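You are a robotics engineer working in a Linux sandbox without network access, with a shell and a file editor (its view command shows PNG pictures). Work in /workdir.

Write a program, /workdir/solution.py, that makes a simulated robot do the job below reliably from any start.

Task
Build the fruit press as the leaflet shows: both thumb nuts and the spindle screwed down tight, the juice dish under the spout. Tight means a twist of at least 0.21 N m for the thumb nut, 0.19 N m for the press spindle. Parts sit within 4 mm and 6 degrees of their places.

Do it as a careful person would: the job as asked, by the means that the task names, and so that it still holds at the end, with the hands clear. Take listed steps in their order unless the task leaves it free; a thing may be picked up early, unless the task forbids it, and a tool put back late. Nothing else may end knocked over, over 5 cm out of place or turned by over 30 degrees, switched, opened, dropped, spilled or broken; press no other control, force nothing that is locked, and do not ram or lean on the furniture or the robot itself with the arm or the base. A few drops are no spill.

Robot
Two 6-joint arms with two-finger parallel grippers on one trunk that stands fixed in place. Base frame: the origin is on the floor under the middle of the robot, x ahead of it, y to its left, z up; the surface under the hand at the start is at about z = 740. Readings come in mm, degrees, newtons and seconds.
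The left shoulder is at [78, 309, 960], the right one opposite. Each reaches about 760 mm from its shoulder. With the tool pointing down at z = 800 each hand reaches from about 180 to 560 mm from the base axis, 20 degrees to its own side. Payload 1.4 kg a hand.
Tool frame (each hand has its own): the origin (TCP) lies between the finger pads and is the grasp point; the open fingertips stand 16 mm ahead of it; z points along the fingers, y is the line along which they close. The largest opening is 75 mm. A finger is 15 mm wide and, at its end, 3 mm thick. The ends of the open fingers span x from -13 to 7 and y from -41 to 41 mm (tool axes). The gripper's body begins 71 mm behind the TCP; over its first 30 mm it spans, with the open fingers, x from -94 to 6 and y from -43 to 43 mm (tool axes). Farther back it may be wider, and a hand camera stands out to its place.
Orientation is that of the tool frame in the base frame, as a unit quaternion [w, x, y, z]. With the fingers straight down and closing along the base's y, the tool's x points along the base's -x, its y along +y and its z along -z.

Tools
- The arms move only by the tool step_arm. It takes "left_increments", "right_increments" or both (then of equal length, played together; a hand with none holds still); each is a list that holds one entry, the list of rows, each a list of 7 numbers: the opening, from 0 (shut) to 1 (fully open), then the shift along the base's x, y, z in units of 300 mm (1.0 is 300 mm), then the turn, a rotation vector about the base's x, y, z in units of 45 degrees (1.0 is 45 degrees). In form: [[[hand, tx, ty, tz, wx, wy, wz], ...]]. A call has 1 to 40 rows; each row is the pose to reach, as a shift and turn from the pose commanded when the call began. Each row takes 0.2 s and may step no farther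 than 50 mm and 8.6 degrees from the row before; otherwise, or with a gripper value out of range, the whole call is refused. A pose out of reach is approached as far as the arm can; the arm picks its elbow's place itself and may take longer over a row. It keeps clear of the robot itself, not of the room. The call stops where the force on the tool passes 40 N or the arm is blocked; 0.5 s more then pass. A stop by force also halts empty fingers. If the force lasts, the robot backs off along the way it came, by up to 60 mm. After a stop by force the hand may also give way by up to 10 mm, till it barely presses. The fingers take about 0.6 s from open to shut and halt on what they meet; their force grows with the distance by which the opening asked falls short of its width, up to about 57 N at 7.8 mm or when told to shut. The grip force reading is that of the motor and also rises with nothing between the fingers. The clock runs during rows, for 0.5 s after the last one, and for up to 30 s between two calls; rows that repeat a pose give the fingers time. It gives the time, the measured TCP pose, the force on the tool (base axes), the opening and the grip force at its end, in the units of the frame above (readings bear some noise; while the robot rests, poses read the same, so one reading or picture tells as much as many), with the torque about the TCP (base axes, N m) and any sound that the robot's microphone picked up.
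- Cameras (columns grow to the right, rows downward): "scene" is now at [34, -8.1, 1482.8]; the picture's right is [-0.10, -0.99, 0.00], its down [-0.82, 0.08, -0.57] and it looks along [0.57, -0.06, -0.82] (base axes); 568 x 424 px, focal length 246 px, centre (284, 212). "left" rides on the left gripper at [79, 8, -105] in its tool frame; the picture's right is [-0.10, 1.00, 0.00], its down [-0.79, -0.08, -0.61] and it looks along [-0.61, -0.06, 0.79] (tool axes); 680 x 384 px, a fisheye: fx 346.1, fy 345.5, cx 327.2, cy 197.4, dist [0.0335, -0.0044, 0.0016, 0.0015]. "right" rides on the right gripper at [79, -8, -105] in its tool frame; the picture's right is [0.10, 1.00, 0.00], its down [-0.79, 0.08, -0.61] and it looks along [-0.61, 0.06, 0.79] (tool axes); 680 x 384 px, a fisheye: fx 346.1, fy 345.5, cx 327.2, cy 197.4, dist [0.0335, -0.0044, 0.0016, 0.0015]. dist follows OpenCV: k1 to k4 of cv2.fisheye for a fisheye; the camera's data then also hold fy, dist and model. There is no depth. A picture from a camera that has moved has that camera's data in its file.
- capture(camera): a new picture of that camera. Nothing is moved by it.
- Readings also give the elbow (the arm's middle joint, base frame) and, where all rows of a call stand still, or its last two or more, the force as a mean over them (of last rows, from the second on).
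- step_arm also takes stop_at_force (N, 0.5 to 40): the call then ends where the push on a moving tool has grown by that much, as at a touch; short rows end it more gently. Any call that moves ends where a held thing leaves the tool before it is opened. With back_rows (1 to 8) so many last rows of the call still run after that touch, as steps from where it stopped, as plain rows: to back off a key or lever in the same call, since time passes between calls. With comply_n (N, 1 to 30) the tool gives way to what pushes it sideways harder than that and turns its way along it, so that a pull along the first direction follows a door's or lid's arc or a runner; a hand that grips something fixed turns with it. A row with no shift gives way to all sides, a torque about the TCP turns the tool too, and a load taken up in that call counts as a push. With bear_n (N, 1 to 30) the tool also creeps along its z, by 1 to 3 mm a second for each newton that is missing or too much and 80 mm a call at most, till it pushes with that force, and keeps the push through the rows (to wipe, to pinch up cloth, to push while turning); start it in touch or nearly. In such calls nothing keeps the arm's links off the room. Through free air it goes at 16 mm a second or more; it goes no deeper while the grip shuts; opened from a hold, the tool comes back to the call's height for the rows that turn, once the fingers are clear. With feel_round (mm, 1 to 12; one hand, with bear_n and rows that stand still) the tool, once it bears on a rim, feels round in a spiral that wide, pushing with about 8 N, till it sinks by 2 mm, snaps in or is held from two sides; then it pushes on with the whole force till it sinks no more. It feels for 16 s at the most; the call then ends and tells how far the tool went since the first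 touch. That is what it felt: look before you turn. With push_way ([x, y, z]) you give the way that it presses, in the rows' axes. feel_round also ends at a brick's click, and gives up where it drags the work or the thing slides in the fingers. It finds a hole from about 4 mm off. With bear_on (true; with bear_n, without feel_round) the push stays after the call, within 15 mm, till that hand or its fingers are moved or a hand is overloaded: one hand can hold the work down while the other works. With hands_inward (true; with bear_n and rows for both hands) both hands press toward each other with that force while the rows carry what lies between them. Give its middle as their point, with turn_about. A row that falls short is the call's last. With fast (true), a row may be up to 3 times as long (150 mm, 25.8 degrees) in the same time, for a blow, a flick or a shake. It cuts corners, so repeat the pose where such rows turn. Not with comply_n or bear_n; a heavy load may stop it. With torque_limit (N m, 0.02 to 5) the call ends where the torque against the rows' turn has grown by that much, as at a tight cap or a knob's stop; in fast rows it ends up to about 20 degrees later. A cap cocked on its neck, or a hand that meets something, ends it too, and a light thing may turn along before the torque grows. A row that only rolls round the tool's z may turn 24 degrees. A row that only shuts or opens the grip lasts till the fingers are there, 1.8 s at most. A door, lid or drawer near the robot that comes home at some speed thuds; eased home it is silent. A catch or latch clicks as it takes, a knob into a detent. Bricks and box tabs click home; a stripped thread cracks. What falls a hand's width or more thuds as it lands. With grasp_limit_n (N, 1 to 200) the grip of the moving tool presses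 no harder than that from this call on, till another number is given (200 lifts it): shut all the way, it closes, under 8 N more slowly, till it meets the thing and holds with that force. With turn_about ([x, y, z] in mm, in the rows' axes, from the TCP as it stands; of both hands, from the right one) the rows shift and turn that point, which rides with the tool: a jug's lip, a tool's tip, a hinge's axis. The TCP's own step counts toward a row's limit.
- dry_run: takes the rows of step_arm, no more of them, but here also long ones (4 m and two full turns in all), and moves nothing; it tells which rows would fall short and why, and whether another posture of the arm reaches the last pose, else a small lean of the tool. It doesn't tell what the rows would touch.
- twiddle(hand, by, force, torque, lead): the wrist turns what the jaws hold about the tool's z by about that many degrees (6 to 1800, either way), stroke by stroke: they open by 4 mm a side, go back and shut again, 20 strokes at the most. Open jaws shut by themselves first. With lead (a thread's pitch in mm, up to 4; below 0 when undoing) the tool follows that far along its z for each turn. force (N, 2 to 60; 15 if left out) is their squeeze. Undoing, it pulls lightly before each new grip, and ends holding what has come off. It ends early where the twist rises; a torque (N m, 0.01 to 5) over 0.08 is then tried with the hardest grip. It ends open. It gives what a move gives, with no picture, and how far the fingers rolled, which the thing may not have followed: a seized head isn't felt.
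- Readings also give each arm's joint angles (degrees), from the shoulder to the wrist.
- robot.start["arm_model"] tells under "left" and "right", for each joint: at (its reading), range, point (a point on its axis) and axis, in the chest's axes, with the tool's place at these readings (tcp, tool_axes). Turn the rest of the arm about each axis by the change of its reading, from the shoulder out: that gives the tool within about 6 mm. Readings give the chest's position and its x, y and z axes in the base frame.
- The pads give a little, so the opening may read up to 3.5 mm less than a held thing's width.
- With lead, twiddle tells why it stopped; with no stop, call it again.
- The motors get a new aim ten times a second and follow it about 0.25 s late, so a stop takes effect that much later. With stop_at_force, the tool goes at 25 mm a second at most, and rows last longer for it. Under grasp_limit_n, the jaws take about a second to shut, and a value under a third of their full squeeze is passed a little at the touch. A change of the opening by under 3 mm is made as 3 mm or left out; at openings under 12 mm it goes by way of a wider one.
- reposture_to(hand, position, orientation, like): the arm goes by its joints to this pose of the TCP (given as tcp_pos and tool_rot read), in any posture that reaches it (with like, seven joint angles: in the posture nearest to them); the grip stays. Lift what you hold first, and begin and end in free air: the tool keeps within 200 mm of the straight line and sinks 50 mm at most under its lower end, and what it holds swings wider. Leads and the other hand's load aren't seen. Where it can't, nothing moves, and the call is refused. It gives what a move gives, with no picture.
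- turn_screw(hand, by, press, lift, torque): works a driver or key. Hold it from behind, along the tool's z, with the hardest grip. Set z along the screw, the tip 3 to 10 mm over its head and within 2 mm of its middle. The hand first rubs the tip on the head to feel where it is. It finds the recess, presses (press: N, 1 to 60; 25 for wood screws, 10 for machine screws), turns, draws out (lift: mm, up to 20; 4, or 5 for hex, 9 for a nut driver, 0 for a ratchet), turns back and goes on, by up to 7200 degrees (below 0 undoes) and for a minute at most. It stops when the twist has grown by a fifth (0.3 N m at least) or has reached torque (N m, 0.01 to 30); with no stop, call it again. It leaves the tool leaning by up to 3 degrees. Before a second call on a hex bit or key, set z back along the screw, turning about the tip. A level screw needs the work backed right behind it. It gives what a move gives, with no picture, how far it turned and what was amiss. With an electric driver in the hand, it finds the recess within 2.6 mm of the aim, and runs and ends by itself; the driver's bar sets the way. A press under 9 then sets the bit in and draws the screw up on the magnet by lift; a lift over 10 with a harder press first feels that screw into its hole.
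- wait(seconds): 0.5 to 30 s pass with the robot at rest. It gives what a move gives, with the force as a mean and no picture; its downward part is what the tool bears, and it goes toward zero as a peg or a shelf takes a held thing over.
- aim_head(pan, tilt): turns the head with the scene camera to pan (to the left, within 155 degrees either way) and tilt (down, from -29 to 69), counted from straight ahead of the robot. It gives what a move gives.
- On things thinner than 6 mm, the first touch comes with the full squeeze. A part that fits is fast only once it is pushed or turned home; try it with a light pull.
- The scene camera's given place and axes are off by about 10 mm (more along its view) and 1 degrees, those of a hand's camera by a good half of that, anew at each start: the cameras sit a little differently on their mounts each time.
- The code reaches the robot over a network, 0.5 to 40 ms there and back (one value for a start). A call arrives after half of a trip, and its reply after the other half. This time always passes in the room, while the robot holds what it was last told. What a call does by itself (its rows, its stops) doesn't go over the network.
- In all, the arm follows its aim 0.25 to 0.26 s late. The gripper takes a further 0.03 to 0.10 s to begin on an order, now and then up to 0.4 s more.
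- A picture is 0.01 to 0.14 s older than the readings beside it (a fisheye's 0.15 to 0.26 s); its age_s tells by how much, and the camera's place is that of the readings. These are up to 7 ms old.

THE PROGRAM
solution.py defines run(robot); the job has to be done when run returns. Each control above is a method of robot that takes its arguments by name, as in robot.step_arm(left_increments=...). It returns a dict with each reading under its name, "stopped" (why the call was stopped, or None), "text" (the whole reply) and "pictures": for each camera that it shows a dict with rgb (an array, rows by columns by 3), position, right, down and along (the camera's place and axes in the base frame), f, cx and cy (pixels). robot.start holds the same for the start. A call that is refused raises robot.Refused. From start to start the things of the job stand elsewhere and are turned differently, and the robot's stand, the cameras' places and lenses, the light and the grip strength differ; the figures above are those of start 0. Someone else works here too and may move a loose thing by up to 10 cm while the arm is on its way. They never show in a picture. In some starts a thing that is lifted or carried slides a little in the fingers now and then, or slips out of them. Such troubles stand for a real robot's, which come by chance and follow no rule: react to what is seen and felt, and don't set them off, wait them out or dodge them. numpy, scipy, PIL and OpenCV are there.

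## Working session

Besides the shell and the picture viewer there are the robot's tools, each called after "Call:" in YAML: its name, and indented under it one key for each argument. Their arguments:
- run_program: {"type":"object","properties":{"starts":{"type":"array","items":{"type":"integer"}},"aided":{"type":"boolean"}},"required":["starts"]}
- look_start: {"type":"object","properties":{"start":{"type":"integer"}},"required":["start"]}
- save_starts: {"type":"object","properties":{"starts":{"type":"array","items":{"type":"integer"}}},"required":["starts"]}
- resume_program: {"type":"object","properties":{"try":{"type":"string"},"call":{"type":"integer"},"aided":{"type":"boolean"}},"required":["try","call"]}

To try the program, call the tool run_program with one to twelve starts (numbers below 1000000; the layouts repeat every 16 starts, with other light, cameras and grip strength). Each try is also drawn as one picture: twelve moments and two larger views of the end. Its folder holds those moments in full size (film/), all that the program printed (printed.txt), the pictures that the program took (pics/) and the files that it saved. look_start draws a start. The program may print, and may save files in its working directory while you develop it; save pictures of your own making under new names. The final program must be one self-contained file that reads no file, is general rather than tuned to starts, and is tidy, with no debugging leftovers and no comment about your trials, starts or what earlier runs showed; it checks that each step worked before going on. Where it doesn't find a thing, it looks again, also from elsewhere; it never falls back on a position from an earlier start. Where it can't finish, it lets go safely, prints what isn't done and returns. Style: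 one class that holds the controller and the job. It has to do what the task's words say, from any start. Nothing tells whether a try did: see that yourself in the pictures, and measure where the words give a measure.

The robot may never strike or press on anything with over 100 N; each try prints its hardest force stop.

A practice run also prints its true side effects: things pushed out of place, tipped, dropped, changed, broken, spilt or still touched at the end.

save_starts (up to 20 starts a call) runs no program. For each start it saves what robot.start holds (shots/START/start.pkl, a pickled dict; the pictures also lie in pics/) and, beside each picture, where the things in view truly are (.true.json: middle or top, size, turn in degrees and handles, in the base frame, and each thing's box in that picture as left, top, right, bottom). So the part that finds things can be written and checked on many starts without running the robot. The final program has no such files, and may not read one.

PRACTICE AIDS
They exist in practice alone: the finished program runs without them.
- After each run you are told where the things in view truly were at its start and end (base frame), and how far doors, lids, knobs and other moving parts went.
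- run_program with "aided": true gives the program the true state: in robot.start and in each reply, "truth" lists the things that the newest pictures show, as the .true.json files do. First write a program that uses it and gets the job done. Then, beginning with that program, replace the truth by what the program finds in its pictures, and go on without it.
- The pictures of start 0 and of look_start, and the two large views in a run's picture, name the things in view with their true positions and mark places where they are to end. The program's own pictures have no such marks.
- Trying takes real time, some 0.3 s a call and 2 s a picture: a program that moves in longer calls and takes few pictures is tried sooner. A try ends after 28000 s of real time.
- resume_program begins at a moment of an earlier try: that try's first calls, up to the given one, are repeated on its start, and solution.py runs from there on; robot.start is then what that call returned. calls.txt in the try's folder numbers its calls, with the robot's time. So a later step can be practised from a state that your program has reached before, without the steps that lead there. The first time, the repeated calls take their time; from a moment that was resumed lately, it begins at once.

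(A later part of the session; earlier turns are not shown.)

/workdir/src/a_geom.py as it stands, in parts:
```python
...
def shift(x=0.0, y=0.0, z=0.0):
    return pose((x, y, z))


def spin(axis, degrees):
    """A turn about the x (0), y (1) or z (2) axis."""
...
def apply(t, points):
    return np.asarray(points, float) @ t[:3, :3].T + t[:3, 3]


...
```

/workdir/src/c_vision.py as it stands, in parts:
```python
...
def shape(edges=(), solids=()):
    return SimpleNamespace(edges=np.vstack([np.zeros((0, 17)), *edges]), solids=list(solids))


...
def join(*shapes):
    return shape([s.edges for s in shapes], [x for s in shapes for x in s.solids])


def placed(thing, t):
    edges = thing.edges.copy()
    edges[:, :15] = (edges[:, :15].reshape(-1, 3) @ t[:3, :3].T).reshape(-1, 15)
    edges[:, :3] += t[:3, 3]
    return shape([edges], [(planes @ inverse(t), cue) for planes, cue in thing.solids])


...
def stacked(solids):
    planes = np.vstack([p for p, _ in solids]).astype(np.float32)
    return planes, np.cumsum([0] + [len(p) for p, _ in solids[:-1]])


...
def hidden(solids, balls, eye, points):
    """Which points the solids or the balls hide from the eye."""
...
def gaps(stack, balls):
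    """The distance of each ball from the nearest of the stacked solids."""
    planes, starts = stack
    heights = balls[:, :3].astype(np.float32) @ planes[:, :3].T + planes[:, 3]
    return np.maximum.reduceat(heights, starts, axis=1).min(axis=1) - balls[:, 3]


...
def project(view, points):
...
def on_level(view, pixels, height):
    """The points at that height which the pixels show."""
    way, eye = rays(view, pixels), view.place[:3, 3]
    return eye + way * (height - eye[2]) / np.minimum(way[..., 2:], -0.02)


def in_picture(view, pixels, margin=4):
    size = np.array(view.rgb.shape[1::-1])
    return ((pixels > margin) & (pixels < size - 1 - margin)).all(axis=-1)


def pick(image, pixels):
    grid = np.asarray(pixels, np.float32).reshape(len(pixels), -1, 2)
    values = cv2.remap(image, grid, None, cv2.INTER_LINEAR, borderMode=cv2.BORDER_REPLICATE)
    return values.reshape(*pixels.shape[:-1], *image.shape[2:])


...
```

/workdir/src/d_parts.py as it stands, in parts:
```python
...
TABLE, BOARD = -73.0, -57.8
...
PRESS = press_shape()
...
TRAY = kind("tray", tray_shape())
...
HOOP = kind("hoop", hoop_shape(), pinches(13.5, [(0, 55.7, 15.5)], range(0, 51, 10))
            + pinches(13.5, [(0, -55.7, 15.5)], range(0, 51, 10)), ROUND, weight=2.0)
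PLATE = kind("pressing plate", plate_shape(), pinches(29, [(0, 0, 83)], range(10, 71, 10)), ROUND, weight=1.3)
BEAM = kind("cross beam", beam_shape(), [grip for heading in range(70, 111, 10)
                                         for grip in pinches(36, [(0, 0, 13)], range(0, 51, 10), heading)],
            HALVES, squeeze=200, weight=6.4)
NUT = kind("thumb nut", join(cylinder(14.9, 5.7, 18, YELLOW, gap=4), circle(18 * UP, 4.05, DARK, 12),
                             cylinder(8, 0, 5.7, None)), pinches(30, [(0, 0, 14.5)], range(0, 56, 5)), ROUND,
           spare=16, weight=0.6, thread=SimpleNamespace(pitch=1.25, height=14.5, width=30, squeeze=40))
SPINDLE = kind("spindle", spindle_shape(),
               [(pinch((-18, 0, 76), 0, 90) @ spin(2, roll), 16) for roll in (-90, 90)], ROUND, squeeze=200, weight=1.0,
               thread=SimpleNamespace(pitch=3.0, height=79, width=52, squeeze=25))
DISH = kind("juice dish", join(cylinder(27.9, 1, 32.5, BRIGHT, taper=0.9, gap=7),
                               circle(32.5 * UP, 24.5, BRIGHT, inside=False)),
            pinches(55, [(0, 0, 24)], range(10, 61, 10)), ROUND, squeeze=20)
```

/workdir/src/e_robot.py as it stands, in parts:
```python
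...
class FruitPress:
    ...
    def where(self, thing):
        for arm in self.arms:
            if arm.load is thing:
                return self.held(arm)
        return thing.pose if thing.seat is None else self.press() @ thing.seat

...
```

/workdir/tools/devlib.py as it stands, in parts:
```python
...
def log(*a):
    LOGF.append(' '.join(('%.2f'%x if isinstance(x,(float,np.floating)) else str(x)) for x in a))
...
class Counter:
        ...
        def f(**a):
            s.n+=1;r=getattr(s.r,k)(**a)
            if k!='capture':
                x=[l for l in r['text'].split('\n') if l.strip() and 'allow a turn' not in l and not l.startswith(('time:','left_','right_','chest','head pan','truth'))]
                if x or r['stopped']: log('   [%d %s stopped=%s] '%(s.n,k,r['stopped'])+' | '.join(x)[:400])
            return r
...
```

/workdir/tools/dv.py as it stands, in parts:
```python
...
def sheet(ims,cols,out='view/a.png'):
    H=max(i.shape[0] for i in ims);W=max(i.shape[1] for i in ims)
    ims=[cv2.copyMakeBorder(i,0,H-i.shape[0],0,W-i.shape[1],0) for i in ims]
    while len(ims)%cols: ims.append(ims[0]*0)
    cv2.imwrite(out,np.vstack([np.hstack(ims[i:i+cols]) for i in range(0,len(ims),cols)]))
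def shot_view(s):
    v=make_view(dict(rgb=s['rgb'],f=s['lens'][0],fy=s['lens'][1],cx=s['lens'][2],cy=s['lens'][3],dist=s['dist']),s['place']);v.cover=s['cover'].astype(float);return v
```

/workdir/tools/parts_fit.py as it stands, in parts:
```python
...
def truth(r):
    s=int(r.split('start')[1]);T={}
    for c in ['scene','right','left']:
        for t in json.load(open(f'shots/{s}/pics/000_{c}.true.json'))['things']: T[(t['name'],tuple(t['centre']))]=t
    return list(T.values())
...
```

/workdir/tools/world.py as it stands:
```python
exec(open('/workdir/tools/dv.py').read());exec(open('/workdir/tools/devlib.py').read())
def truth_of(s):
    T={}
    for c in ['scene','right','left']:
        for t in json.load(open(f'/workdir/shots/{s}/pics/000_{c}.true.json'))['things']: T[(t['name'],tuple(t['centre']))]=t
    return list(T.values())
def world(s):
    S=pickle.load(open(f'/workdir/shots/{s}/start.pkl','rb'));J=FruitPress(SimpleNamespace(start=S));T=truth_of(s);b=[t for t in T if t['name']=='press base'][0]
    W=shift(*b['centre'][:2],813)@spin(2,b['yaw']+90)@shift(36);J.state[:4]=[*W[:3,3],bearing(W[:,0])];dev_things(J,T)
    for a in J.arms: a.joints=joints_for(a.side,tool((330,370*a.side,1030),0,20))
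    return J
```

Call:
run_program:
  starts: [19,21,22,24,27,31]
  aided: true

```text
start 19: the program ran to its end; ended at 78 s after 55 calls; force stops 0; side effects: none; picture: runs/032_start19/film.png
truly, at the start (base frame, mm): press base middle [420.0, -39.0, 836.0], turned -97.0 degrees; beech stave middle [518.0, 360.0, 787.0], turned -90.0 degrees; beech stave middle [518.0, 310.0, 787.0], turned -90.0 degrees; beech stave middle [518.0, 260.0, 787.0], turned -90.0 degrees; beech stave middle [518.0, 210.0, 787.0], turned -90.0 degrees; beech stave middle [518.0, 160.0, 787.0], turned -90.0 degrees; beech stave middle [453.0, 360.0, 787.0], turned -90.0 degrees; beech stave middle [453.0, 310.0, 787.0], turned -90.0 degrees; beech stave middle [453.0, 260.0, 787.0], turned -90.0 degrees; beech stave middle [453.0, 210.0, 787.0], turned -90.0 degrees; beech stave middle [453.0, 160.0, 787.0], turned -90.0 degrees; steel hoop middle [350.0, 202.0, 752.0], turned -157.0 degrees; pressing plate middle [507.0, -274.0, 789.0], turned -90.0 degrees; cross beam middle [312.0, -346.0, 753.0], turned -90.0 degrees; juice dish middle [287.0, 345.0, 761.0], turned -169.0 degrees; thumb nut middle [406.0, -234.0, 754.0], turned 23.0 degrees
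truly, at the end (base frame, mm): press base middle [420.0, -39.0, 836.0], turned -97.0 degrees; beech stave middle [518.0, 360.0, 787.0], turned -90.0 degrees; beech stave middle [518.0, 310.0, 787.0], turned -90.0 degrees; beech stave middle [518.0, 260.0, 787.0], turned -90.0 degrees; beech stave middle [518.0, 210.0, 787.0], turned -90.0 degrees; beech stave middle [518.0, 160.0, 787.0], turned -90.0 degrees; beech stave middle [453.0, 360.0, 787.0], turned -90.0 degrees; beech stave middle [453.0, 310.0, 787.0], turned -90.0 degrees; beech stave middle [453.0, 260.0, 787.0], turned -90.0 degrees; beech stave middle [453.0, 210.0, 787.0], turned -90.0 degrees; beech stave middle [453.0, 160.0, 787.0], turned -90.0 degrees; steel hoop middle [350.0, 202.0, 752.0], turned -157.0 degrees; pressing plate middle [507.0, -274.0, 789.0], turned -90.0 degrees; cross beam middle [312.0, -346.0, 753.0], turned -90.0 degrees; juice dish middle [287.0, 345.0, 761.0], turned -169.0 degrees; thumb nut middle [406.0, -234.0, 754.0], turned 23.0 degrees

start 21: the program ran to its end; ended at 77 s after 56 calls; force stops 0; side effects: none; picture: runs/032_start21/film.png
truly, at the start (base frame, mm): press base middle [439.0, -93.0, 836.0], turned 179.0 degrees; beech stave middle [516.0, 310.0, 787.0], turned -89.0 degrees; beech stave middle [517.0, 260.0, 787.0], turned -89.0 degrees; beech stave middle [518.0, 210.0, 787.0], turned -89.0 degrees; beech stave middle [519.0, 160.0, 787.0], turned -89.0 degrees; beech stave middle [520.0, 110.0, 787.0], turned -89.0 degrees; beech stave middle [451.0, 309.0, 787.0], turned -89.0 degrees; beech stave middle [452.0, 259.0, 787.0], turned -89.0 degrees; beech stave middle [453.0, 209.0, 787.0], turned -89.0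 degrees; beech stave middle [454.0, 159.0, 787.0], turned -89.0 degrees; beech stave middle [455.0, 109.0, 787.0], turned -89.0 degrees; steel hoop middle [334.0, 157.0, 752.0], turned -89.0 degrees; pressing plate middle [488.0, -320.0, 789.0], turned -90.0 degrees; cross beam middle [293.0, -390.0, 753.0], turned -90.0 degrees; juice dish middle [309.0, 274.0, 761.0], turned -161.0 degrees; thumb nut middle [229.0, -444.0, 749.0], turned -55.0 degrees
truly, at the end (base frame, mm): press base middle [439.0, -93.0, 836.0], turned 179.0 degrees; beech stave middle [516.0, 310.0, 787.0], turned -89.0 degrees; beech stave middle [517.0, 260.0, 787.0], turned -89.0 degrees; beech stave middle [518.0, 210.0, 787.0], turned -89.0 degrees; beech stave middle [519.0, 160.0, 787.0], turned -89.0 degrees; beech stave middle [520.0, 110.0, 787.0], turned -89.0 degrees; beech stave middle [451.0, 309.0, 787.0], turned -89.0 degrees; beech stave middle [452.0, 259.0, 787.0], turned -89.0 degrees; beech stave middle [453.0, 209.0, 787.0], turned -89.0 degrees; beech stave middle [454.0, 159.0, 787.0], turned -89.0 degrees; beech stave middle [455.0, 109.0, 787.0], turned -89.0 degrees; steel hoop middle [334.0, 157.0, 752.0], turned -89.0 degrees; pressing plate middle [488.0, -320.0, 789.0], turned -90.0 degrees; cross beam middle [293.0, -390.0, 753.0], turned -90.0 degrees; juice dish middle [309.0, 274.0, 761.0], turned -161.0 degrees; thumb nut middle [229.0, -444.0, 749.0], turned -55.0 degrees

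start 22: the program ran to its end; ended at 75 s after 52 calls; force stops 0; side effects: none; picture: runs/032_start22/film.png
truly, at the start (base frame, mm): press base middle [499.0, -8.0, 836.0], turned -6.0 degrees; beech stave middle [576.0, 420.0, 787.0], turned -89.0 degrees; beech stave middle [577.0, 370.0, 787.0], turned -89.0 degrees; beech stave middle [578.0, 320.0, 787.0], turned -89.0 degrees; beech stave middle [579.0, 270.0, 787.0], turned -89.0 degrees; beech stave middle [581.0, 220.0, 787.0], turned -89.0 degrees; beech stave middle [511.0, 419.0, 787.0], turned -89.0 degrees; beech stave middle [512.0, 369.0, 787.0], turned -89.0 degrees; beech stave middle [513.0, 319.0, 787.0], turned -89.0 degrees; beech stave middle [514.0, 269.0, 787.0], turned -89.0 degrees; beech stave middle [516.0, 219.0, 787.0], turned -89.0 degrees; steel hoop middle [384.0, 250.0, 752.0], turned -34.0 degrees; pressing plate middle [533.0, -231.0, 789.0], turned 42.0 degrees; cross beam middle [343.0, -290.0, 753.0], turned -90.0 degrees; juice dish middle [347.0, 426.0, 761.0], turned 78.0 degrees; thumb nut middle [282.0, -307.0, 749.0], turned 111.0 degrees
truly, at the end (base frame, mm): press base middle [499.0, -8.0, 836.0], turned -6.0 degrees; beech stave middle [576.0, 420.0, 787.0], turned -89.0 degrees; beech stave middle [577.0, 370.0, 787.0], turned -89.0 degrees; beech stave middle [578.0, 320.0, 787.0], turned -89.0 degrees; beech stave middle [579.0, 270.0, 787.0], turned -89.0 degrees; beech stave middle [581.0, 220.0, 787.0], turned -89.0 degrees; beech stave middle [511.0, 419.0, 787.0], turned -89.0 degrees; beech stave middle [512.0, 369.0, 787.0], turned -89.0 degrees; beech stave middle [513.0, 319.0, 787.0], turned -89.0 degrees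; beech stave middle [514.0, 269.0, 787.0], turned -89.0 degrees; beech stave middle [516.0, 219.0, 787.0], turned -89.0 degrees; steel hoop middle [384.0, 250.0, 752.0], turned -34.0 degrees; pressing plate middle [533.0, -231.0, 789.0], turned 42.0 degrees; cross beam middle [343.0, -290.0, 753.0], turned -90.0 degrees; juice dish middle [347.0, 426.0, 761.0], turned 78.0 degrees; thumb nut middle [282.0, -307.0, 749.0], turned 111.0 degrees

start 24: the program ran to its end; ended at 76 s after 56 calls; force stops 0; side effects: none; picture: runs/032_start24/film.png
truly, at the start (base frame, mm): press base middle [477.0, 3.0, 836.0], turned -92.0 degrees; beech stave middle [569.0, 406.0, 787.0], turned -88.0 degrees; beech stave middle [571.0, 356.0, 787.0], turned -88.0 degrees; beech stave middle [573.0, 306.0, 787.0], turned -88.0 degrees; beech stave middle [575.0, 256.0, 787.0], turned -88.0 degrees; beech stave middle [577.0, 206.0, 787.0], turned -88.0 degrees; beech stave middle [504.0, 404.0, 787.0], turned -88.0 degrees; beech stave middle [506.0, 354.0, 787.0], turned -88.0 degrees; beech stave middle [508.0, 304.0, 787.0], turned -88.0 degrees; beech stave middle [510.0, 254.0, 787.0], turned -88.0 degrees; beech stave middle [512.0, 204.0, 787.0], turned -88.0 degrees; steel hoop middle [391.0, 249.0, 752.0], turned -88.0 degrees; pressing plate middle [544.0, -227.0, 789.0], turned -90.0 degrees; cross beam middle [367.0, -315.0, 753.0], turned -87.0 degrees; juice dish middle [356.0, 480.0, 756.0], turned 29.0 degrees; thumb nut middle [444.0, -194.0, 754.0], turned -62.0 degrees
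truly, at the end (base frame, mm): press base middle [477.0, 3.0, 836.0], turned -92.0 degrees; beech stave middle [569.0, 406.0, 787.0], turned -88.0 degrees; beech stave middle [571.0, 356.0, 787.0], turned -88.0 degrees; beech stave middle [573.0, 306.0, 787.0], turned -88.0 degrees; beech stave middle [575.0, 256.0, 787.0], turned -88.0 degrees; beech stave middle [577.0, 206.0, 787.0], turned -88.0 degrees; beech stave middle [504.0, 404.0, 787.0], turned -88.0 degrees; beech stave middle [506.0, 354.0, 787.0], turned -88.0 degrees; beech stave middle [508.0, 304.0, 787.0], turned -88.0 degrees; beech stave middle [510.0, 254.0, 787.0], turned -88.0 degrees; beech stave middle [512.0, 204.0, 787.0], turned -88.0 degrees; steel hoop middle [391.0, 249.0, 752.0], turned -88.0 degrees; pressing plate middle [544.0, -227.0, 789.0], turned -90.0 degrees; cross beam middle [367.0, -315.0, 753.0], turned -87.0 degrees; juice dish middle [356.0, 480.0, 756.0], turned 29.0 degrees; thumb nut middle [444.0, -194.0, 754.0], turned -62.0 degrees

start 27: the program ran to its end; ended at 73 s after 51 calls; force stops 0; side effects: none; picture: runs/032_start27/film.png
truly, at the start (base frame, mm): press base middle [482.0, -36.0, 836.0], turned -90.0 degrees; beech stave middle [568.0, 367.0, 787.0], turned -86.0 degrees; beech stave middle [572.0, 317.0, 787.0], turned -86.0 degrees; beech stave middle [575.0, 267.0, 787.0], turned -86.0 degrees; beech stave middle [579.0, 217.0, 787.0], turned -86.0 degrees; beech stave middle [583.0, 167.0, 787.0], turned -86.0 degrees; beech stave middle [503.0, 362.0, 787.0], turned -86.0 degrees; beech stave middle [507.0, 312.0, 787.0], turned -86.0 degrees; beech stave middle [511.0, 262.0, 787.0], turned -86.0 degrees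; beech stave middle [514.0, 212.0, 787.0], turned -86.0 degrees; beech stave middle [518.0, 162.0, 787.0], turned -86.0 degrees; steel hoop middle [425.0, 191.0, 752.0], turned 99.0 degrees; pressing plate middle [539.0, -258.0, 789.0], turned -90.0 degrees; cross beam middle [343.0, -326.0, 753.0], turned -90.0 degrees; juice dish middle [443.0, 345.0, 761.0], turned -54.0 degrees; thumb nut middle [414.0, -238.0, 754.0], turned -38.0 degrees
truly, at the end (base frame, mm): press base middle [482.0, -36.0, 836.0], turned -90.0 degrees; beech stave middle [568.0, 367.0, 787.0], turned -86.0 degrees; beech stave middle [572.0, 317.0, 787.0], turned -86.0 degrees; beech stave middle [575.0, 267.0, 787.0], turned -86.0 degrees; beech stave middle [579.0, 217.0, 787.0], turned -86.0 degrees; beech stave middle [583.0, 167.0, 787.0], turned -86.0 degrees; beech stave middle [503.0, 362.0, 787.0], turned -86.0 degrees; beech stave middle [507.0, 312.0, 787.0], turned -86.0 degrees; beech stave middle [511.0, 262.0, 787.0], turned -86.0 degrees; beech stave middle [514.0, 212.0, 787.0], turned -86.0 degrees; beech stave middle [518.0, 162.0, 787.0], turned -86.0 degrees; steel hoop middle [425.0, 191.0, 752.0], turned 99.0 degrees; pressing plate middle [539.0, -258.0, 789.0], turned -90.0 degrees; cross beam middle [343.0, -326.0, 753.0], turned -90.0 degrees; juice dish middle [443.0, 345.0, 761.0], turned -54.0 degrees; thumb nut middle [414.0, -238.0, 754.0], turned -38.0 degrees

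start 31: the program ran to its end; ended at 76 s after 51 calls; force stops 0; side effects: none; picture: runs/032_start31/film.png
truly, at the start (base frame, mm): press base middle [434.0, -39.0, 836.0], turned -91.0 degrees; beech stave middle [518.0, 360.0, 787.0], turned -90.0 degrees; beech stave middle [518.0, 310.0, 787.0], turned -90.0 degrees; beech stave middle [518.0, 260.0, 787.0], turned -90.0 degrees; beech stave middle [518.0, 210.0, 787.0], turned -90.0 degrees; beech stave middle [518.0, 160.0, 787.0], turned -90.0 degrees; beech stave middle [453.0, 360.0, 787.0], turned -90.0 degrees; beech stave middle [453.0, 310.0, 787.0], turned -90.0 degrees; beech stave middle [453.0, 260.0, 787.0], turned -90.0 degrees; beech stave middle [453.0, 210.0, 787.0], turned -90.0 degrees; beech stave middle [453.0, 160.0, 787.0], turned -90.0 degrees; steel hoop middle [344.0, 187.0, 752.0], turned 157.0 degrees; pressing plate middle [494.0, -268.0, 789.0], turned -92.0 degrees; cross beam middle [296.0, -330.0, 753.0], turned -92.0 degrees; juice dish middle [307.0, 370.0, 761.0], turned -131.0 degrees; thumb nut middle [379.0, -273.0, 754.0], turned -92.0 degrees
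truly, at the end (base frame, mm): press base middle [434.0, -39.0, 836.0], turned -91.0 degrees; beech stave middle [518.0, 360.0, 787.0], turned -90.0 degrees; beech stave middle [518.0, 310.0, 787.0], turned -90.0 degrees; beech stave middle [518.0, 260.0, 787.0], turned -90.0 degrees; beech stave middle [518.0, 210.0, 787.0], turned -90.0 degrees; beech stave middle [518.0, 160.0, 787.0], turned -90.0 degrees; beech stave middle [453.0, 360.0, 787.0], turned -90.0 degrees; beech stave middle [453.0, 310.0, 787.0], turned -90.0 degrees; beech stave middle [453.0, 260.0, 787.0], turned -90.0 degrees; beech stave middle [453.0, 210.0, 787.0], turned -90.0 degrees; beech stave middle [453.0, 160.0, 787.0], turned -90.0 degrees; steel hoop middle [344.0, 187.0, 752.0], turned 157.0 degrees; pressing plate middle [494.0, -268.0, 789.0], turned -92.0 degrees; cross beam middle [296.0, -330.0, 753.0], turned -92.0 degrees; juice dish middle [307.0, 370.0, 761.0], turned -131.0 degrees; thumb nut middle [379.0, -273.0, 754.0], turned -92.0 degrees
```

```bash
cd /workdir; for d in runs/032*; do echo $d; grep -v "^survey\|^leaf\|^ \[" $d/out.txt | cut -c1-150 | tr '\n' ';' | cut -c1-700; echo; done
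```

```text
runs/032_start19
press [439.09 -24.51 813.    -7.5 ] 0.91 [(442, -7), (442, -8), (441, -8), (440, -7), (428, 172), (428, 172), (426, 172), (422, 173)];right True True 0.85 389 #0;right True True 0.88 363 #1;right True True 0.85 348 #2;right True True 0.79 285 #3;right True True 0.89 384 #4;left True True 0.89 403 #10;left True True 0.91 381 #11;left True True 0.81 327 #12;left True True 0.79 302 #13;left True True 0.91 380 #14;[448.86 -41.48 815.11  -5.96  -0.21  -0.83] [[-1.59  1.   -0.28  2.83 -2.38  0.67];real 63;

runs/032_start21
press [ 437.69 -134.15  813.    -90.99] 0.90 [(425, -91), (424, -91), (424, -91), (392, 89), (384, 89), (343, 88), (318, -18), (313, 160)];right True True 0.84 330 #0;right True True 0.89 395 #1;right True True 0.83 294 #2;right True True 0.81 268 #3;right True True 0.87 347 #4;left True True 0.88 351 #10;left True True 0.89 406 #11;left True True 0.84 295 #12;left True True 0.85 319 #13;left True True 0.87 361 #14;[ 432.61 -130.63  815.09  -91.81    0.07   -0.83] [[ 0.25  0.63  0.27  0.18 -0.79 -3.11];real 64;

runs/032_start22
press [503.66  32.85 813.    84.77] 0.93 [(437, 85), (436, 85), (421, 85), (408, -95), (406, -95), (399, -95), (322, 158), (322, 157)];right True True 0.90 360 #0;right True True 0.88 407 #1;right True True 0.84 300 #2;right True True 0.75 282 #3;right True True 0.87 334 #4;left True True 0.90 396 #10;left True True 0.89 405 #11;left True True 0.83 306 #12;left True True 0.82 279 #13;left True True 0.90 358 #14;[503.46  40.26 813.34  86.04  -0.09  -1.03] [[-0.53  1.3  -0.01  1.2   2.92 -0.14];real 59;

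runs/032_start24
press [535.04  -7.15 813.    -2.94] 0.89 [(436, -3), (435, -3), (434, -3), (424, 177), (423, 177), (421, 177), (333, 138), (332, 73)];right True True 0.91 362 #0;right True True 0.84 331 #1;right True True 0.85 347 #2;right True True 0.81 294 #3;right True True 0.91 386 #4;left True True 0.87 398 #10;left True True 0.86 322 #11;left True True 0.85 342 #12;left True True 0.82 306 #13;left True True 0.90 386 #14;[513.33   1.14 815.76  -1.99   0.14  -1.01] [[-0.43  0.56  0.38 -0.53 -1.41 -0.3 ];real 64;

runs/032_start27
press [516.21 -36.96 813.    -0.58] 0.86 [(424, -1), (419, 0), (418, 0), (405, 179), (405, -180), (402, 180), (330, -35), (328, 145)];right True True 0.87 395 #0;right True True 0.90 386 #1;right True True 0.88 363 #2;right True True 0.81 316 #3;right True True 0.89 391 #4;left True True 0.89 406 #10;left True True 0.87 349 #11;left True True 0.86 360 #12;left True True 0.80 300 #13;left True True 0.89 389 #14;[519.54 -31.52 813.78  -0.03   0.05  -1.1 ] [[ 0.07  0.81  0.22 -1.15  0.45 -3.2 ];real 60;

runs/032_start31
press [462.81 -31.16 813.    -2.12] 0.93 [(453, -2), (452, -1), (449, -2), (437, 178), (437, 178), (432, 179), (335, 34), (335, -74)];right True True 0.88 402 #0;right True True 0.89 365 #1;right True True 0.86 344 #2;right True True 0.80 300 #3;right True True 0.92 396 #4;left True True 0.87 377 #10;left True True 0.83 332 #11;left True True 0.81 343 #12;left True True 0.77 300 #13;left True True 0.85 371 #14;[473.69 -37.65 813.42  -0.51  -0.22  -1.01] [[ 0.01  0.82  0.01 -0.68  1.12  3.41];real 59;
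```

```bash
cd /workdir; cat > tools/leaf.py <<'E'
exec(open('/workdir/tools/world.py').read())
from scipy.optimize import minimize
def load(n):
    S=pickle.load(open(f'runs/032_start{n}/shots.pkl','rb'));return S,[shot_view(s) for s in S]
def rect(v,P,u,w,press):
    pts=apply(P,np.stack([0*u,-u,w],-1).reshape(-1,3));px=project(v,pts)
    ok=in_picture(v,px)&~hidden(placed(PRESS,press).solids,v.cover*(1,1,1,1.3),v.place[:3,3],pts)&(((pts-v.place[:3,3])@v.place[:3,2])>0)
    return pick(v.rgb,px.reshape(*u.shape,2)),ok.reshape(u.shape)
out=[]
for n in (19,21,22,24,27,31):
    S,V=load(n);pr=S[-1]['press'];V=[V[i] for i in (0,2,3,4,9,10,12,13,14)]
    for v in V: v.raw=v.rgb;g=cv2.GaussianBlur(v.rgb,(0,0),2);v.rgb=g-cv2.GaussianBlur(v.rgb,(0,0),10)
    u,w=np.meshgrid(np.arange(-140,141,4.),np.arange(10,230,4.))
    PP=lambda p:shift(p[0],pr[1,3],740)@spin(2,p[1])@spin(1,p[2])
    def cost(p):
        R=[rect(v,PP(p),u,w,pr) for v in V];I=np.array([r[0].mean(2) for r in R]);O=np.array([r[1] for r in R]);I=I*O
        return -((I.sum(0)**2-(I**2).sum(0)).sum())/((I**2).sum(0)*np.maximum(O.sum(0)-1,0)).sum()
    p=min(([pr[0,3]+d,0,l] for d in range(110,220,10) for l in (12,20,28)),key=cost)
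    r=minimize(cost,p,method='Nelder-Mead',options=dict(initial_simplex=np.vstack([p,p+np.diag([5,2,3])]),xatol=.1,fatol=1e-3));p=r.x
    print(n,p,round(r.fun,2),'press',pr[:3,3])
    for v in V: v.rgb=v.raw
    u,w=np.meshgrid(np.arange(-260,260,1.),np.arange(380,-20,-1.));R=[rect(v,PP(p),u,w,pr) for v in V];I=np.array([r[0] for r in R]);O=np.array([r[1] for r in R])[...,None]
    out.append(((I*O).sum(0)/np.maximum(O.sum(0),1)).astype(np.uint8)[:,:,::-1].copy())
    pickle.dump(PP(p),open(f'view/leaf{n}.pkl','wb'))
sheet(out,3)
E
python tools/leaf.py
```

```text
19 [597.51   0.3   31.19] -0.72 press [448.86 -41.48 815.11]
21 [573.08   0.16  29.02] -0.69 press [ 432.61 -130.63  815.09]
22 [662.12   0.29  32.64] -0.4 press [503.46  40.26 813.34]
24 [661.4   -3.15  29.66] -0.6 press [513.33   1.14 815.76]
27 [654.68  -1.88  31.07] -0.79 press [519.54 -31.52 813.78]
31 [610.66   0.28  30.39] -0.75 press [473.69 -37.65 813.42]
```

View /workdir/view/a.png

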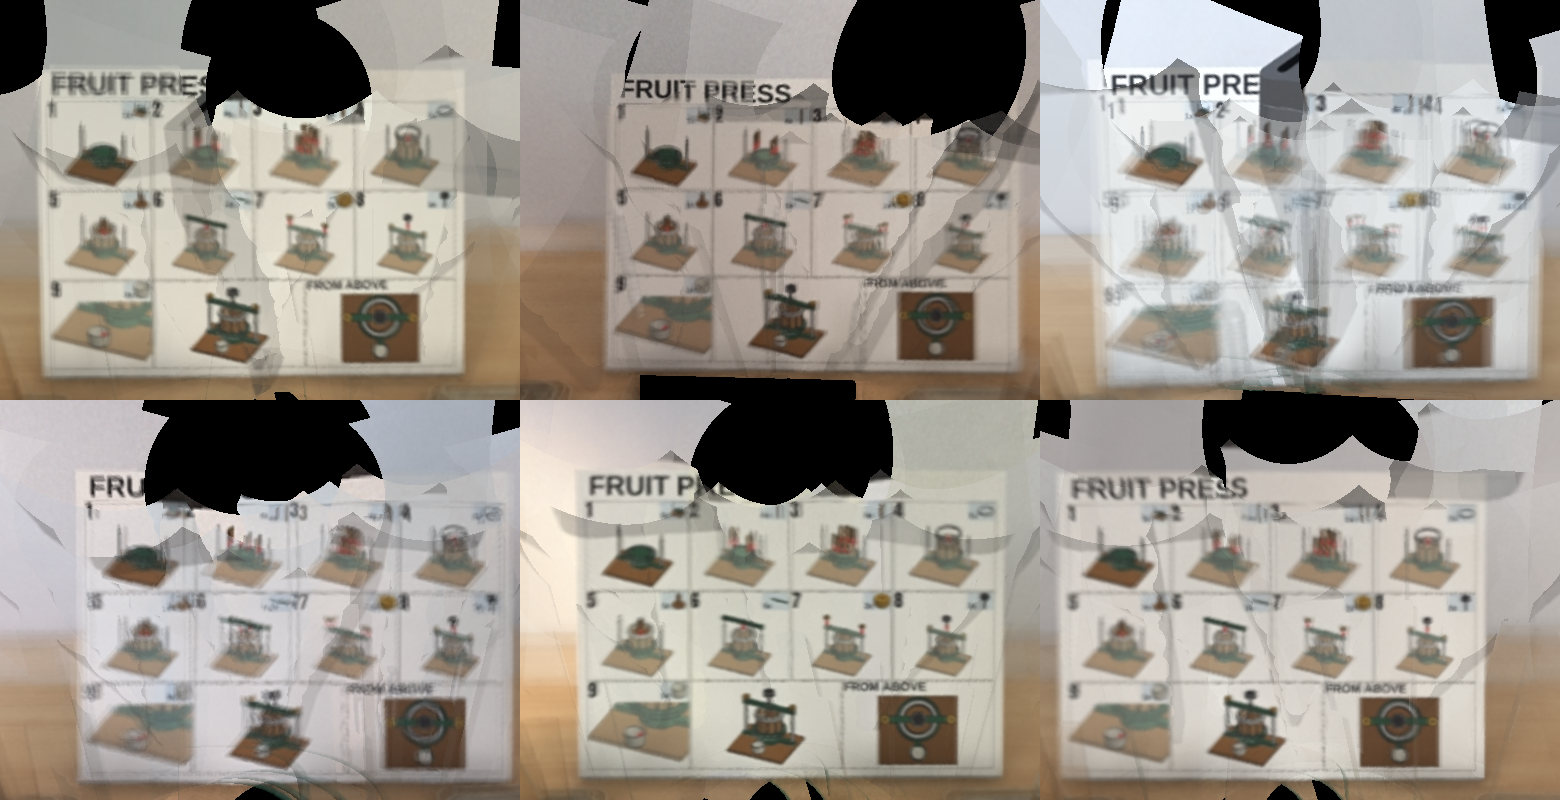

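```bash
cd /workdir && cat > /tmp/l2.py <<'E'
exec(open('/workdir/tools/leaf.py').read().split('out=[]')[0])
out=[]
for n,c in ((19,120),(27,138),(31,100)):
    S,V=load(n);P=pickle.load(open(f'view/leaf{n}.pkl','rb'))
    u,w=np.meshgrid(np.arange(c-50,c+50,.2),np.arange(100,5,-.2));I,O=rect(V[9],P,u,w,S[-1]['press']);im=np.clip(I*1.25,0,255).astype(np.uint8)[:,:,::-1].copy();out.append(im)
    g=I
    def blob(m):
        k,l,st,ce=cv2.connectedComponentsWithStats(m.astype(np.uint8));o=np.argsort(-st[1:,4])[:4]+1;return [(ce[i].round(1).tolist(),st[i,2:].tolist()) for i in o]
    print(n,'yellow',blob((g[...,1]>1.9*g[...,2])&(g[...,1]>.62*g[...,0])&(g[...,0]>g[...,1]))[:2])
sheet(out,3)
E
python /tmp/l2.py
```

```text
19 yellow [([418.6, 188.5], [24, 27, 413]), ([92.6, 195.1], [22, 16, 272])]
27 yellow [([413.0, 188.2], [26, 29, 440]), ([79.0, 193.8], [19, 25, 234])]
31 yellow [([408.6, 206.3], [18, 12, 152]), ([77.1, 213.3], [12, 6, 26])]
```

View /workdir/view/a.png

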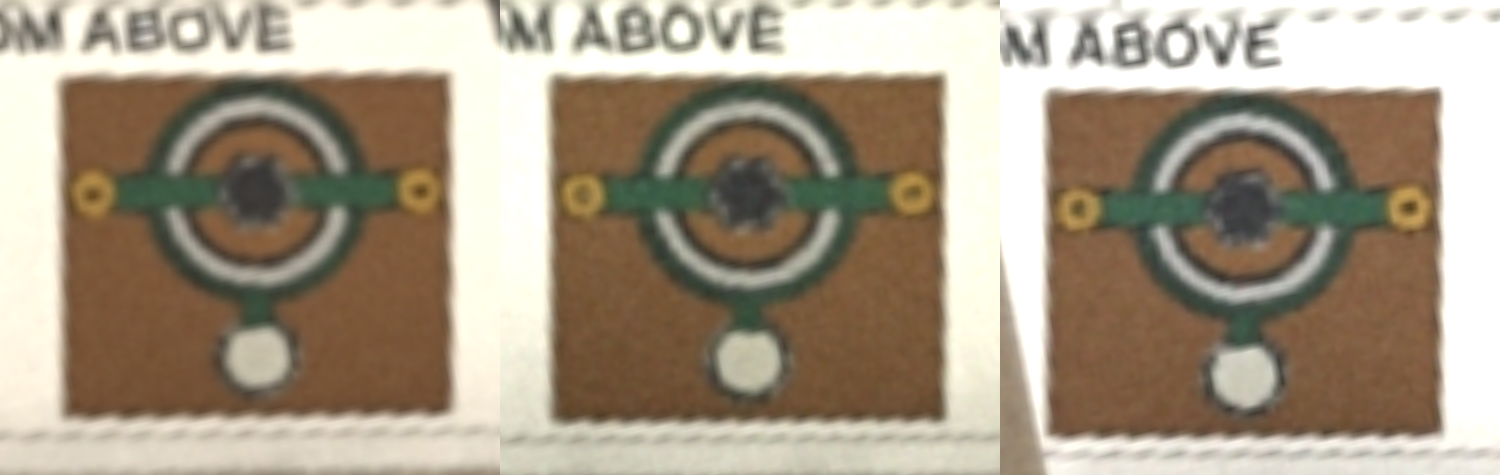

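```bash
cd /workdir; cat > /tmp/c1.py <<'E'
exec(open('/workdir/tools/leaf.py').read().split('out=[]')[0])
out=[]
for r,n,idx in (('032',27,None),('032',21,None),('009',10,(5,6,7,19,20,21))):
    S=pickle.load(open(f'runs/{r}_start{n}/shots.pkl','rb'));V=[shot_view(s) for s in S if s['tag']=='survey'];pr=S[-1]['press']
    x,y=np.meshgrid(np.arange(700,150,-2.5),np.arange(650,-650,-2.5),indexing='ij');pts=np.stack([x,y,0*x+757],-1).reshape(-1,3)
    L=[];O=[]
    for v in V:
        px=project(v,pts);d=np.linalg.norm(pts-v.place[:3,3],axis=1);ok=in_picture(v,px)&(d<520);ok[ok]=~hidden([],v.cover*(1,1,1,1.3),v.place[:3,3],pts[ok])
        l=np.log(pick(v.soft,px.reshape(*x.shape,2))+8);ok=ok.reshape(x.shape);L.append(l-np.median(l[ok],axis=0));O.append(ok)
    L=np.array(L);O=np.array(O)[...,None];M=(L*O).sum(0)/np.maximum(O.sum(0),1)
    g=lambda a,k:cv2.cvtColor(np.clip(128+a*k,0,255).astype(np.uint8),cv2.COLOR_GRAY2BGR)
    out+=[np.clip(150*np.exp(M),0,255).astype(np.uint8)[:,:,::-1].copy(),g(M[...,1]-M[...,2],200),g(M[...,1]-M[...,0],400)]
sheet(out,3)
E
python /tmp/c1.py
```

```text
(no output)
```

View /workdir/view/a.png

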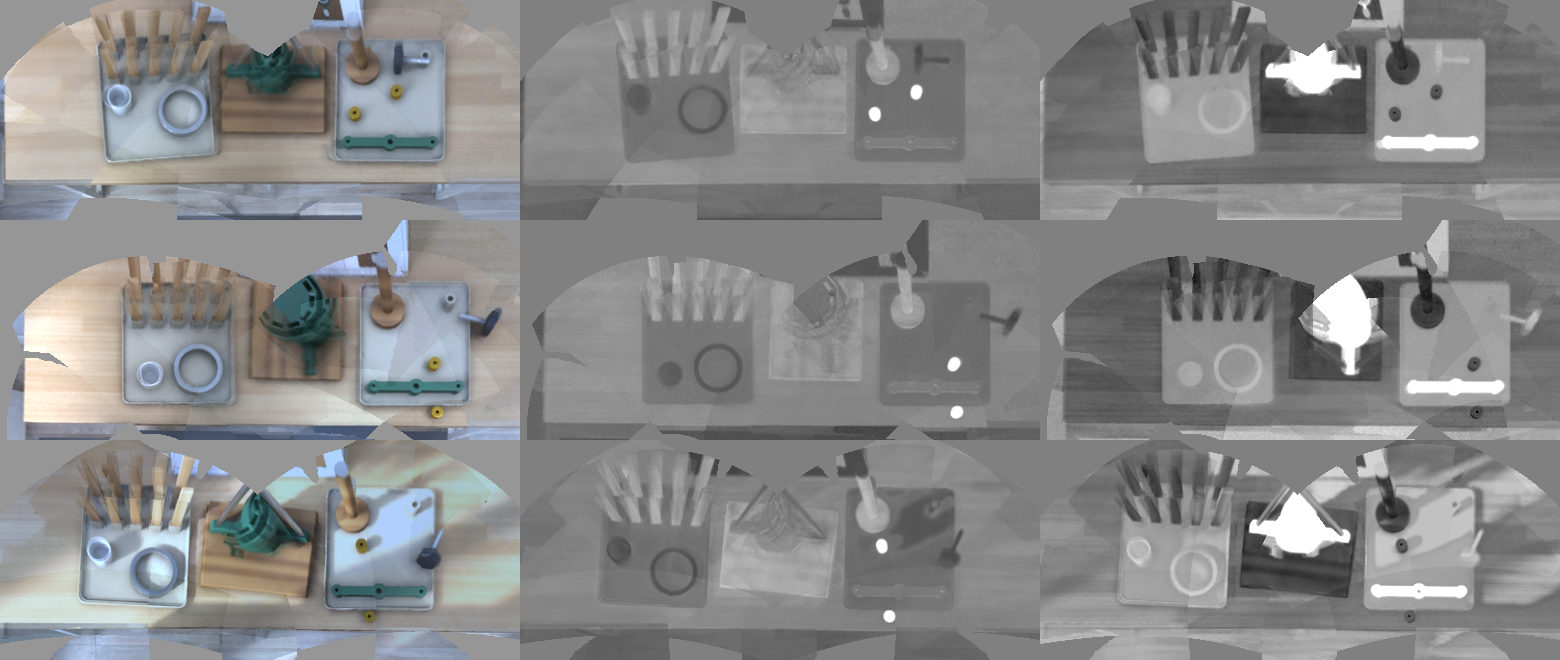

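```bash
cd /workdir && cat >> src/c_vision.py <<'E'


# ---------------------------------------------------------------------------
# The table from above: where to start fitting
# ---------------------------------------------------------------------------
CELL = 3.0
GRID = np.stack(np.meshgrid(np.arange(120, 780, CELL), np.arange(-750, 750, CELL), indexing="ij"), axis=-1)


def clear_pixels(view, solids, height):
    """A picture that is 1 where neither the robot nor the solids hide the level at that height."""
    rows, columns = view.rgb.shape[:2]
    pixels = np.stack(np.meshgrid(np.arange(1.5, columns, 4), np.arange(1.5, rows, 4)), axis=-1)
    points = on_level(view, pixels.reshape(-1, 2), height)
    clear = ~hidden(solids, view.cover * (1, 1, 1, 1.25), view.place[:3, 3], points)
    return cv2.resize(clear.reshape(pixels.shape[:2]).astype(np.float32), (columns, rows))


def top_view(views, height, tint):
    """How much of a tint (weights for the logarithms of red, green and blue) each cell has, and whether it is seen."""
    points, total, weight = np.insert(GRID, 2, height, axis=2), 0, 0
    for view in views:
        pixels, way = project(view, points), points - view.place[:3, 3]
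        seen = in_picture(view, pixels) & (pick(view.clear, pixels) > 0.9) & (way[..., 2] < -0.45 * np.linalg.norm(way, axis=2))
        if seen.any():
            value, near = np.log(pick(view.soft, pixels) + 8) @ tint, seen / (way ** 2).sum(axis=2) ** 1.5
            total, weight = total + near * (value - np.median(value[seen])), weight + near
    return (total / (weight + 1e-20) + 0 * GRID[..., 0]).astype(np.float32), np.float32(weight + 0 * GRID[..., 0] > 0)


def section(thing, t, height):
    """The distance of the cells round the origin from a thing's cut at that height; below zero inside."""
    reach = CELL * (np.linalg.norm(apply(t, thing.edges[:, :3])[:, :2], axis=1).max() // CELL + 6)
    x, y = np.meshgrid(*[np.arange(-reach, reach + 1, CELL)] * 2, indexing="ij")
    balls = np.column_stack([x.ravel(), y.ravel(), np.full(x.size, height), np.zeros(x.size)])
    inside = (gaps(stacked(placed(thing, t).solids), balls) < 0).reshape(x.shape)
    return CELL * (cv2.distanceTransform(np.uint8(~inside), cv2.DIST_L2, 3) - inside)


def spots(views, thing, tint, lie, floor, count):
    """The poses at which a thing, lying in this way, stands out most from what is round it."""
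    value, seen = top_view(views, floor + lie.level, np.array(tint, np.float32))
    size = np.linalg.norm(apply(lie.pose, thing.edges[:, :3])[:, :2], axis=1).max()
    best, yaws = np.zeros(value.shape), np.zeros(value.shape)
    for yaw in np.arange(0, lie.span, min(np.degrees(7 / size), 20)):
        gap, means = section(thing, spin(2, yaw) @ lie.pose, lie.level), []
        for part in (gap < 0, (gap > 4) & (gap < 13)):
            kernel = np.float32(part / part.sum())
            share = cv2.filter2D(seen, -1, kernel, borderType=cv2.BORDER_CONSTANT)
            means.append(cv2.filter2D(value, -1, kernel, borderType=cv2.BORDER_CONSTANT) / np.maximum(share, 0.01)
                         * np.where(share > 0.5, 1, np.nan))
        merit = np.nan_to_num(means[0] - means[1])
        best, yaws = np.maximum(best, merit), np.where(merit > best, yaw, yaws)
    found = []
    for _ in range(count):
        top = np.unravel_index(best.argmax(), best.shape)
        found.append((best[top], shift(*GRID[top]) @ spin(2, yaws[top]) @ lie.pose))
        best[np.linalg.norm(GRID - GRID[top], axis=2) < min(size + 5, 45)] = 0
    return found
E
cat > /tmp/s1.py <<'E'
exec(open('/workdir/tools/world.py').read())
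def load(n):
    S=pickle.load(open(glob.glob(f'runs/032_start{n}')[0]+'/shots.pkl','rb'));T=pickle.load(open(f'runs/032_start{n}/truth.pkl','rb'))
    V=[shot_view(s) for s in S if s['tag']=='survey'];pr=S[-1]['press']
    for v in V: v.clear=clear_pixels(v,placed(PRESS,pr).solids,pr[2,3]+TABLE)
    b=[t for t in T['truth'] if t['name']=='press base'][0];d=(pr@shift(-36))[:2,3]-b['centre'][:2]
    return V,pr,[(t['name'],np.array(t['centre'])+(*d,0),t['yaw']) for t in T['truth']]
L=lambda p,level,span:SimpleNamespace(pose=p,level=level,span=span)
I=np.eye(4)
K=[('tray',TRAY,(-1,0,1),L(I,3,180),3),('beam',BEAM,(-1,1,0),L(I,12,180),2),('nut',NUT,(0,1,-1),L(I,14,1),3),('hoop',HOOP,(-1,0,1),L(I,12,1),2),('plate',PLATE,(1,0,-1),L(I,8,1),3),
 ('spindle',SPINDLE,(-1.2,0,.8),L(shift(z=26)@spin(1,90)@shift(z=-55),26,360),3),('dish',DISH,(-.9,0,1.1),L(I,25,1),3)]
if __name__=='__main__':
  for n in (19,21,22,24,27,31):
    t0=time.time();V,pr,T=load(n);print('--',n,[t[0].split()[-1] for t in T if t[0]!='beech stave'])
    for nm,k,tint,lie,c in K:
        r=spots(V,k.shape,tint,lie,pr[2,3]+TABLE+3,c);tt=[t[1][:2] for t in T if t[0].endswith(nm)]
        print('  ',nm,' '.join('%.2f(%s)'%(m,'%.0f'%min(np.linalg.norm(apply(p,(0,0,42*(nm=='spindle')))[:2]-t) for t in tt) if tt else p[:2,3].round()) for m,p in r),end=';')
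    print(' t %.0f'%(time.time()-t0))
E
python /tmp/s1.py
```

```text
-- 19 ['base', 'hoop', 'plate', 'beam', 'dish', 'nut']
   tray 0.24([735.  42.]) 0.21([690.  51.]) 0.20([375. 264.]);   beam 0.41(1) 0.30(45);   nut 0.78(88) 0.76(1) 0.21(302);   hoop 0.13(2) 0.12(461);   plate 0.39(2) 0.24(184) 0.19(169);   spindle 0.34([ 308. -264.]) 0.33([ 287. -315.]) 0.33([ 307. -418.]);   dish 0.27(638) 0.27(674) 0.27(597); t 5
-- 21 ['base', 'hoop', 'plate', 'beam', 'dish', 'nut']
   tray 0.28([663. -84.]) 0.26([618. -90.]) 0.21([ 396. -387.]);   beam 0.42(5) 0.31(50);   nut 0.77(116) 0.73(7) 0.22(489);   hoop 0.16(1) 0.12(620);   plate 0.40(5) 0.26(184) 0.24(290);   spindle 0.40([167. 304.]) 0.38([ 284. -306.]) 0.37([ 180. -313.]);   dish 0.34(726) 0.32(697) 0.29(682); t 5
-- 22 ['base', 'hoop', 'plate', 'beam', 'dish', 'nut']
   tray 0.22([ 462. -288.]) 0.21([ 138. -168.]) 0.19([ 147. -213.]);   beam 0.41(12) 0.30(35);   nut 0.78(162) 0.66(12) 0.17(768);   hoop 0.14(7) 0.12(469);   plate 0.41(11) 0.28(200) 0.22(252);   spindle 0.37([708. -39.]) 0.33([ 353. -210.]) 0.33([ 348. -403.]);   dish 0.29(656) 0.29(648) 0.26(695); t 5
-- 24 ['base', 'hoop', 'plate', 'beam', 'dish', 'nut']
   tray 0.19([441. 294.]) 0.19([ 459. -360.]) 0.19([ 438. -291.]);   beam 0.41(6) 0.29(40);   nut 0.76(161) 0.72(6) 0.16(286);   hoop 0.15(1) 0.13(330);   plate 0.36(7) 0.22(160) 0.19(139);   spindle 0.37([677. 530.]) 0.37([ 702. -187.]) 0.34([ 344. -291.]);   dish 0.32(1) 0.28(548) 0.26(761); t 5
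-- 27 ['base', 'hoop', 'plate', 'beam', 'dish', 'nut']
   tray 0.21([447. 255.]) 0.20([603. 708.]) 0.19([399. 255.]);   beam 0.41(3) 0.30(42);   nut 0.78(119) 0.76(4) 0.21(330);   hoop 0.12(3) 0.11(396);   plate 0.38(2) 0.24(175) 0.24(142);   spindle 0.41([ 686. -587.]) 0.35([759. -37.]) 0.34([ 347. -246.]);   dish 0.32(571) 0.29(398) 0.27(617); t 5
-- 31 ['base', 'hoop', 'plate', 'beam', 'dish', 'nut']
   tray 0.26([744.  72.]) 0.22([696.  84.]) 0.21([732.  18.]);   beam 0.38(4) 0.29(43);   nut 0.77(5) 0.71(195) 0.20(327);   hoop 0.16(3) 0.12(439);   plate 0.38(4) 0.23(206) 0.22(138);   spindle 0.34([ 305. -252.]) 0.32([ 305. -303.]) 0.30([ 284. -405.]);   dish 0.28(657) 0.25(651) 0.24(669); t 5
```

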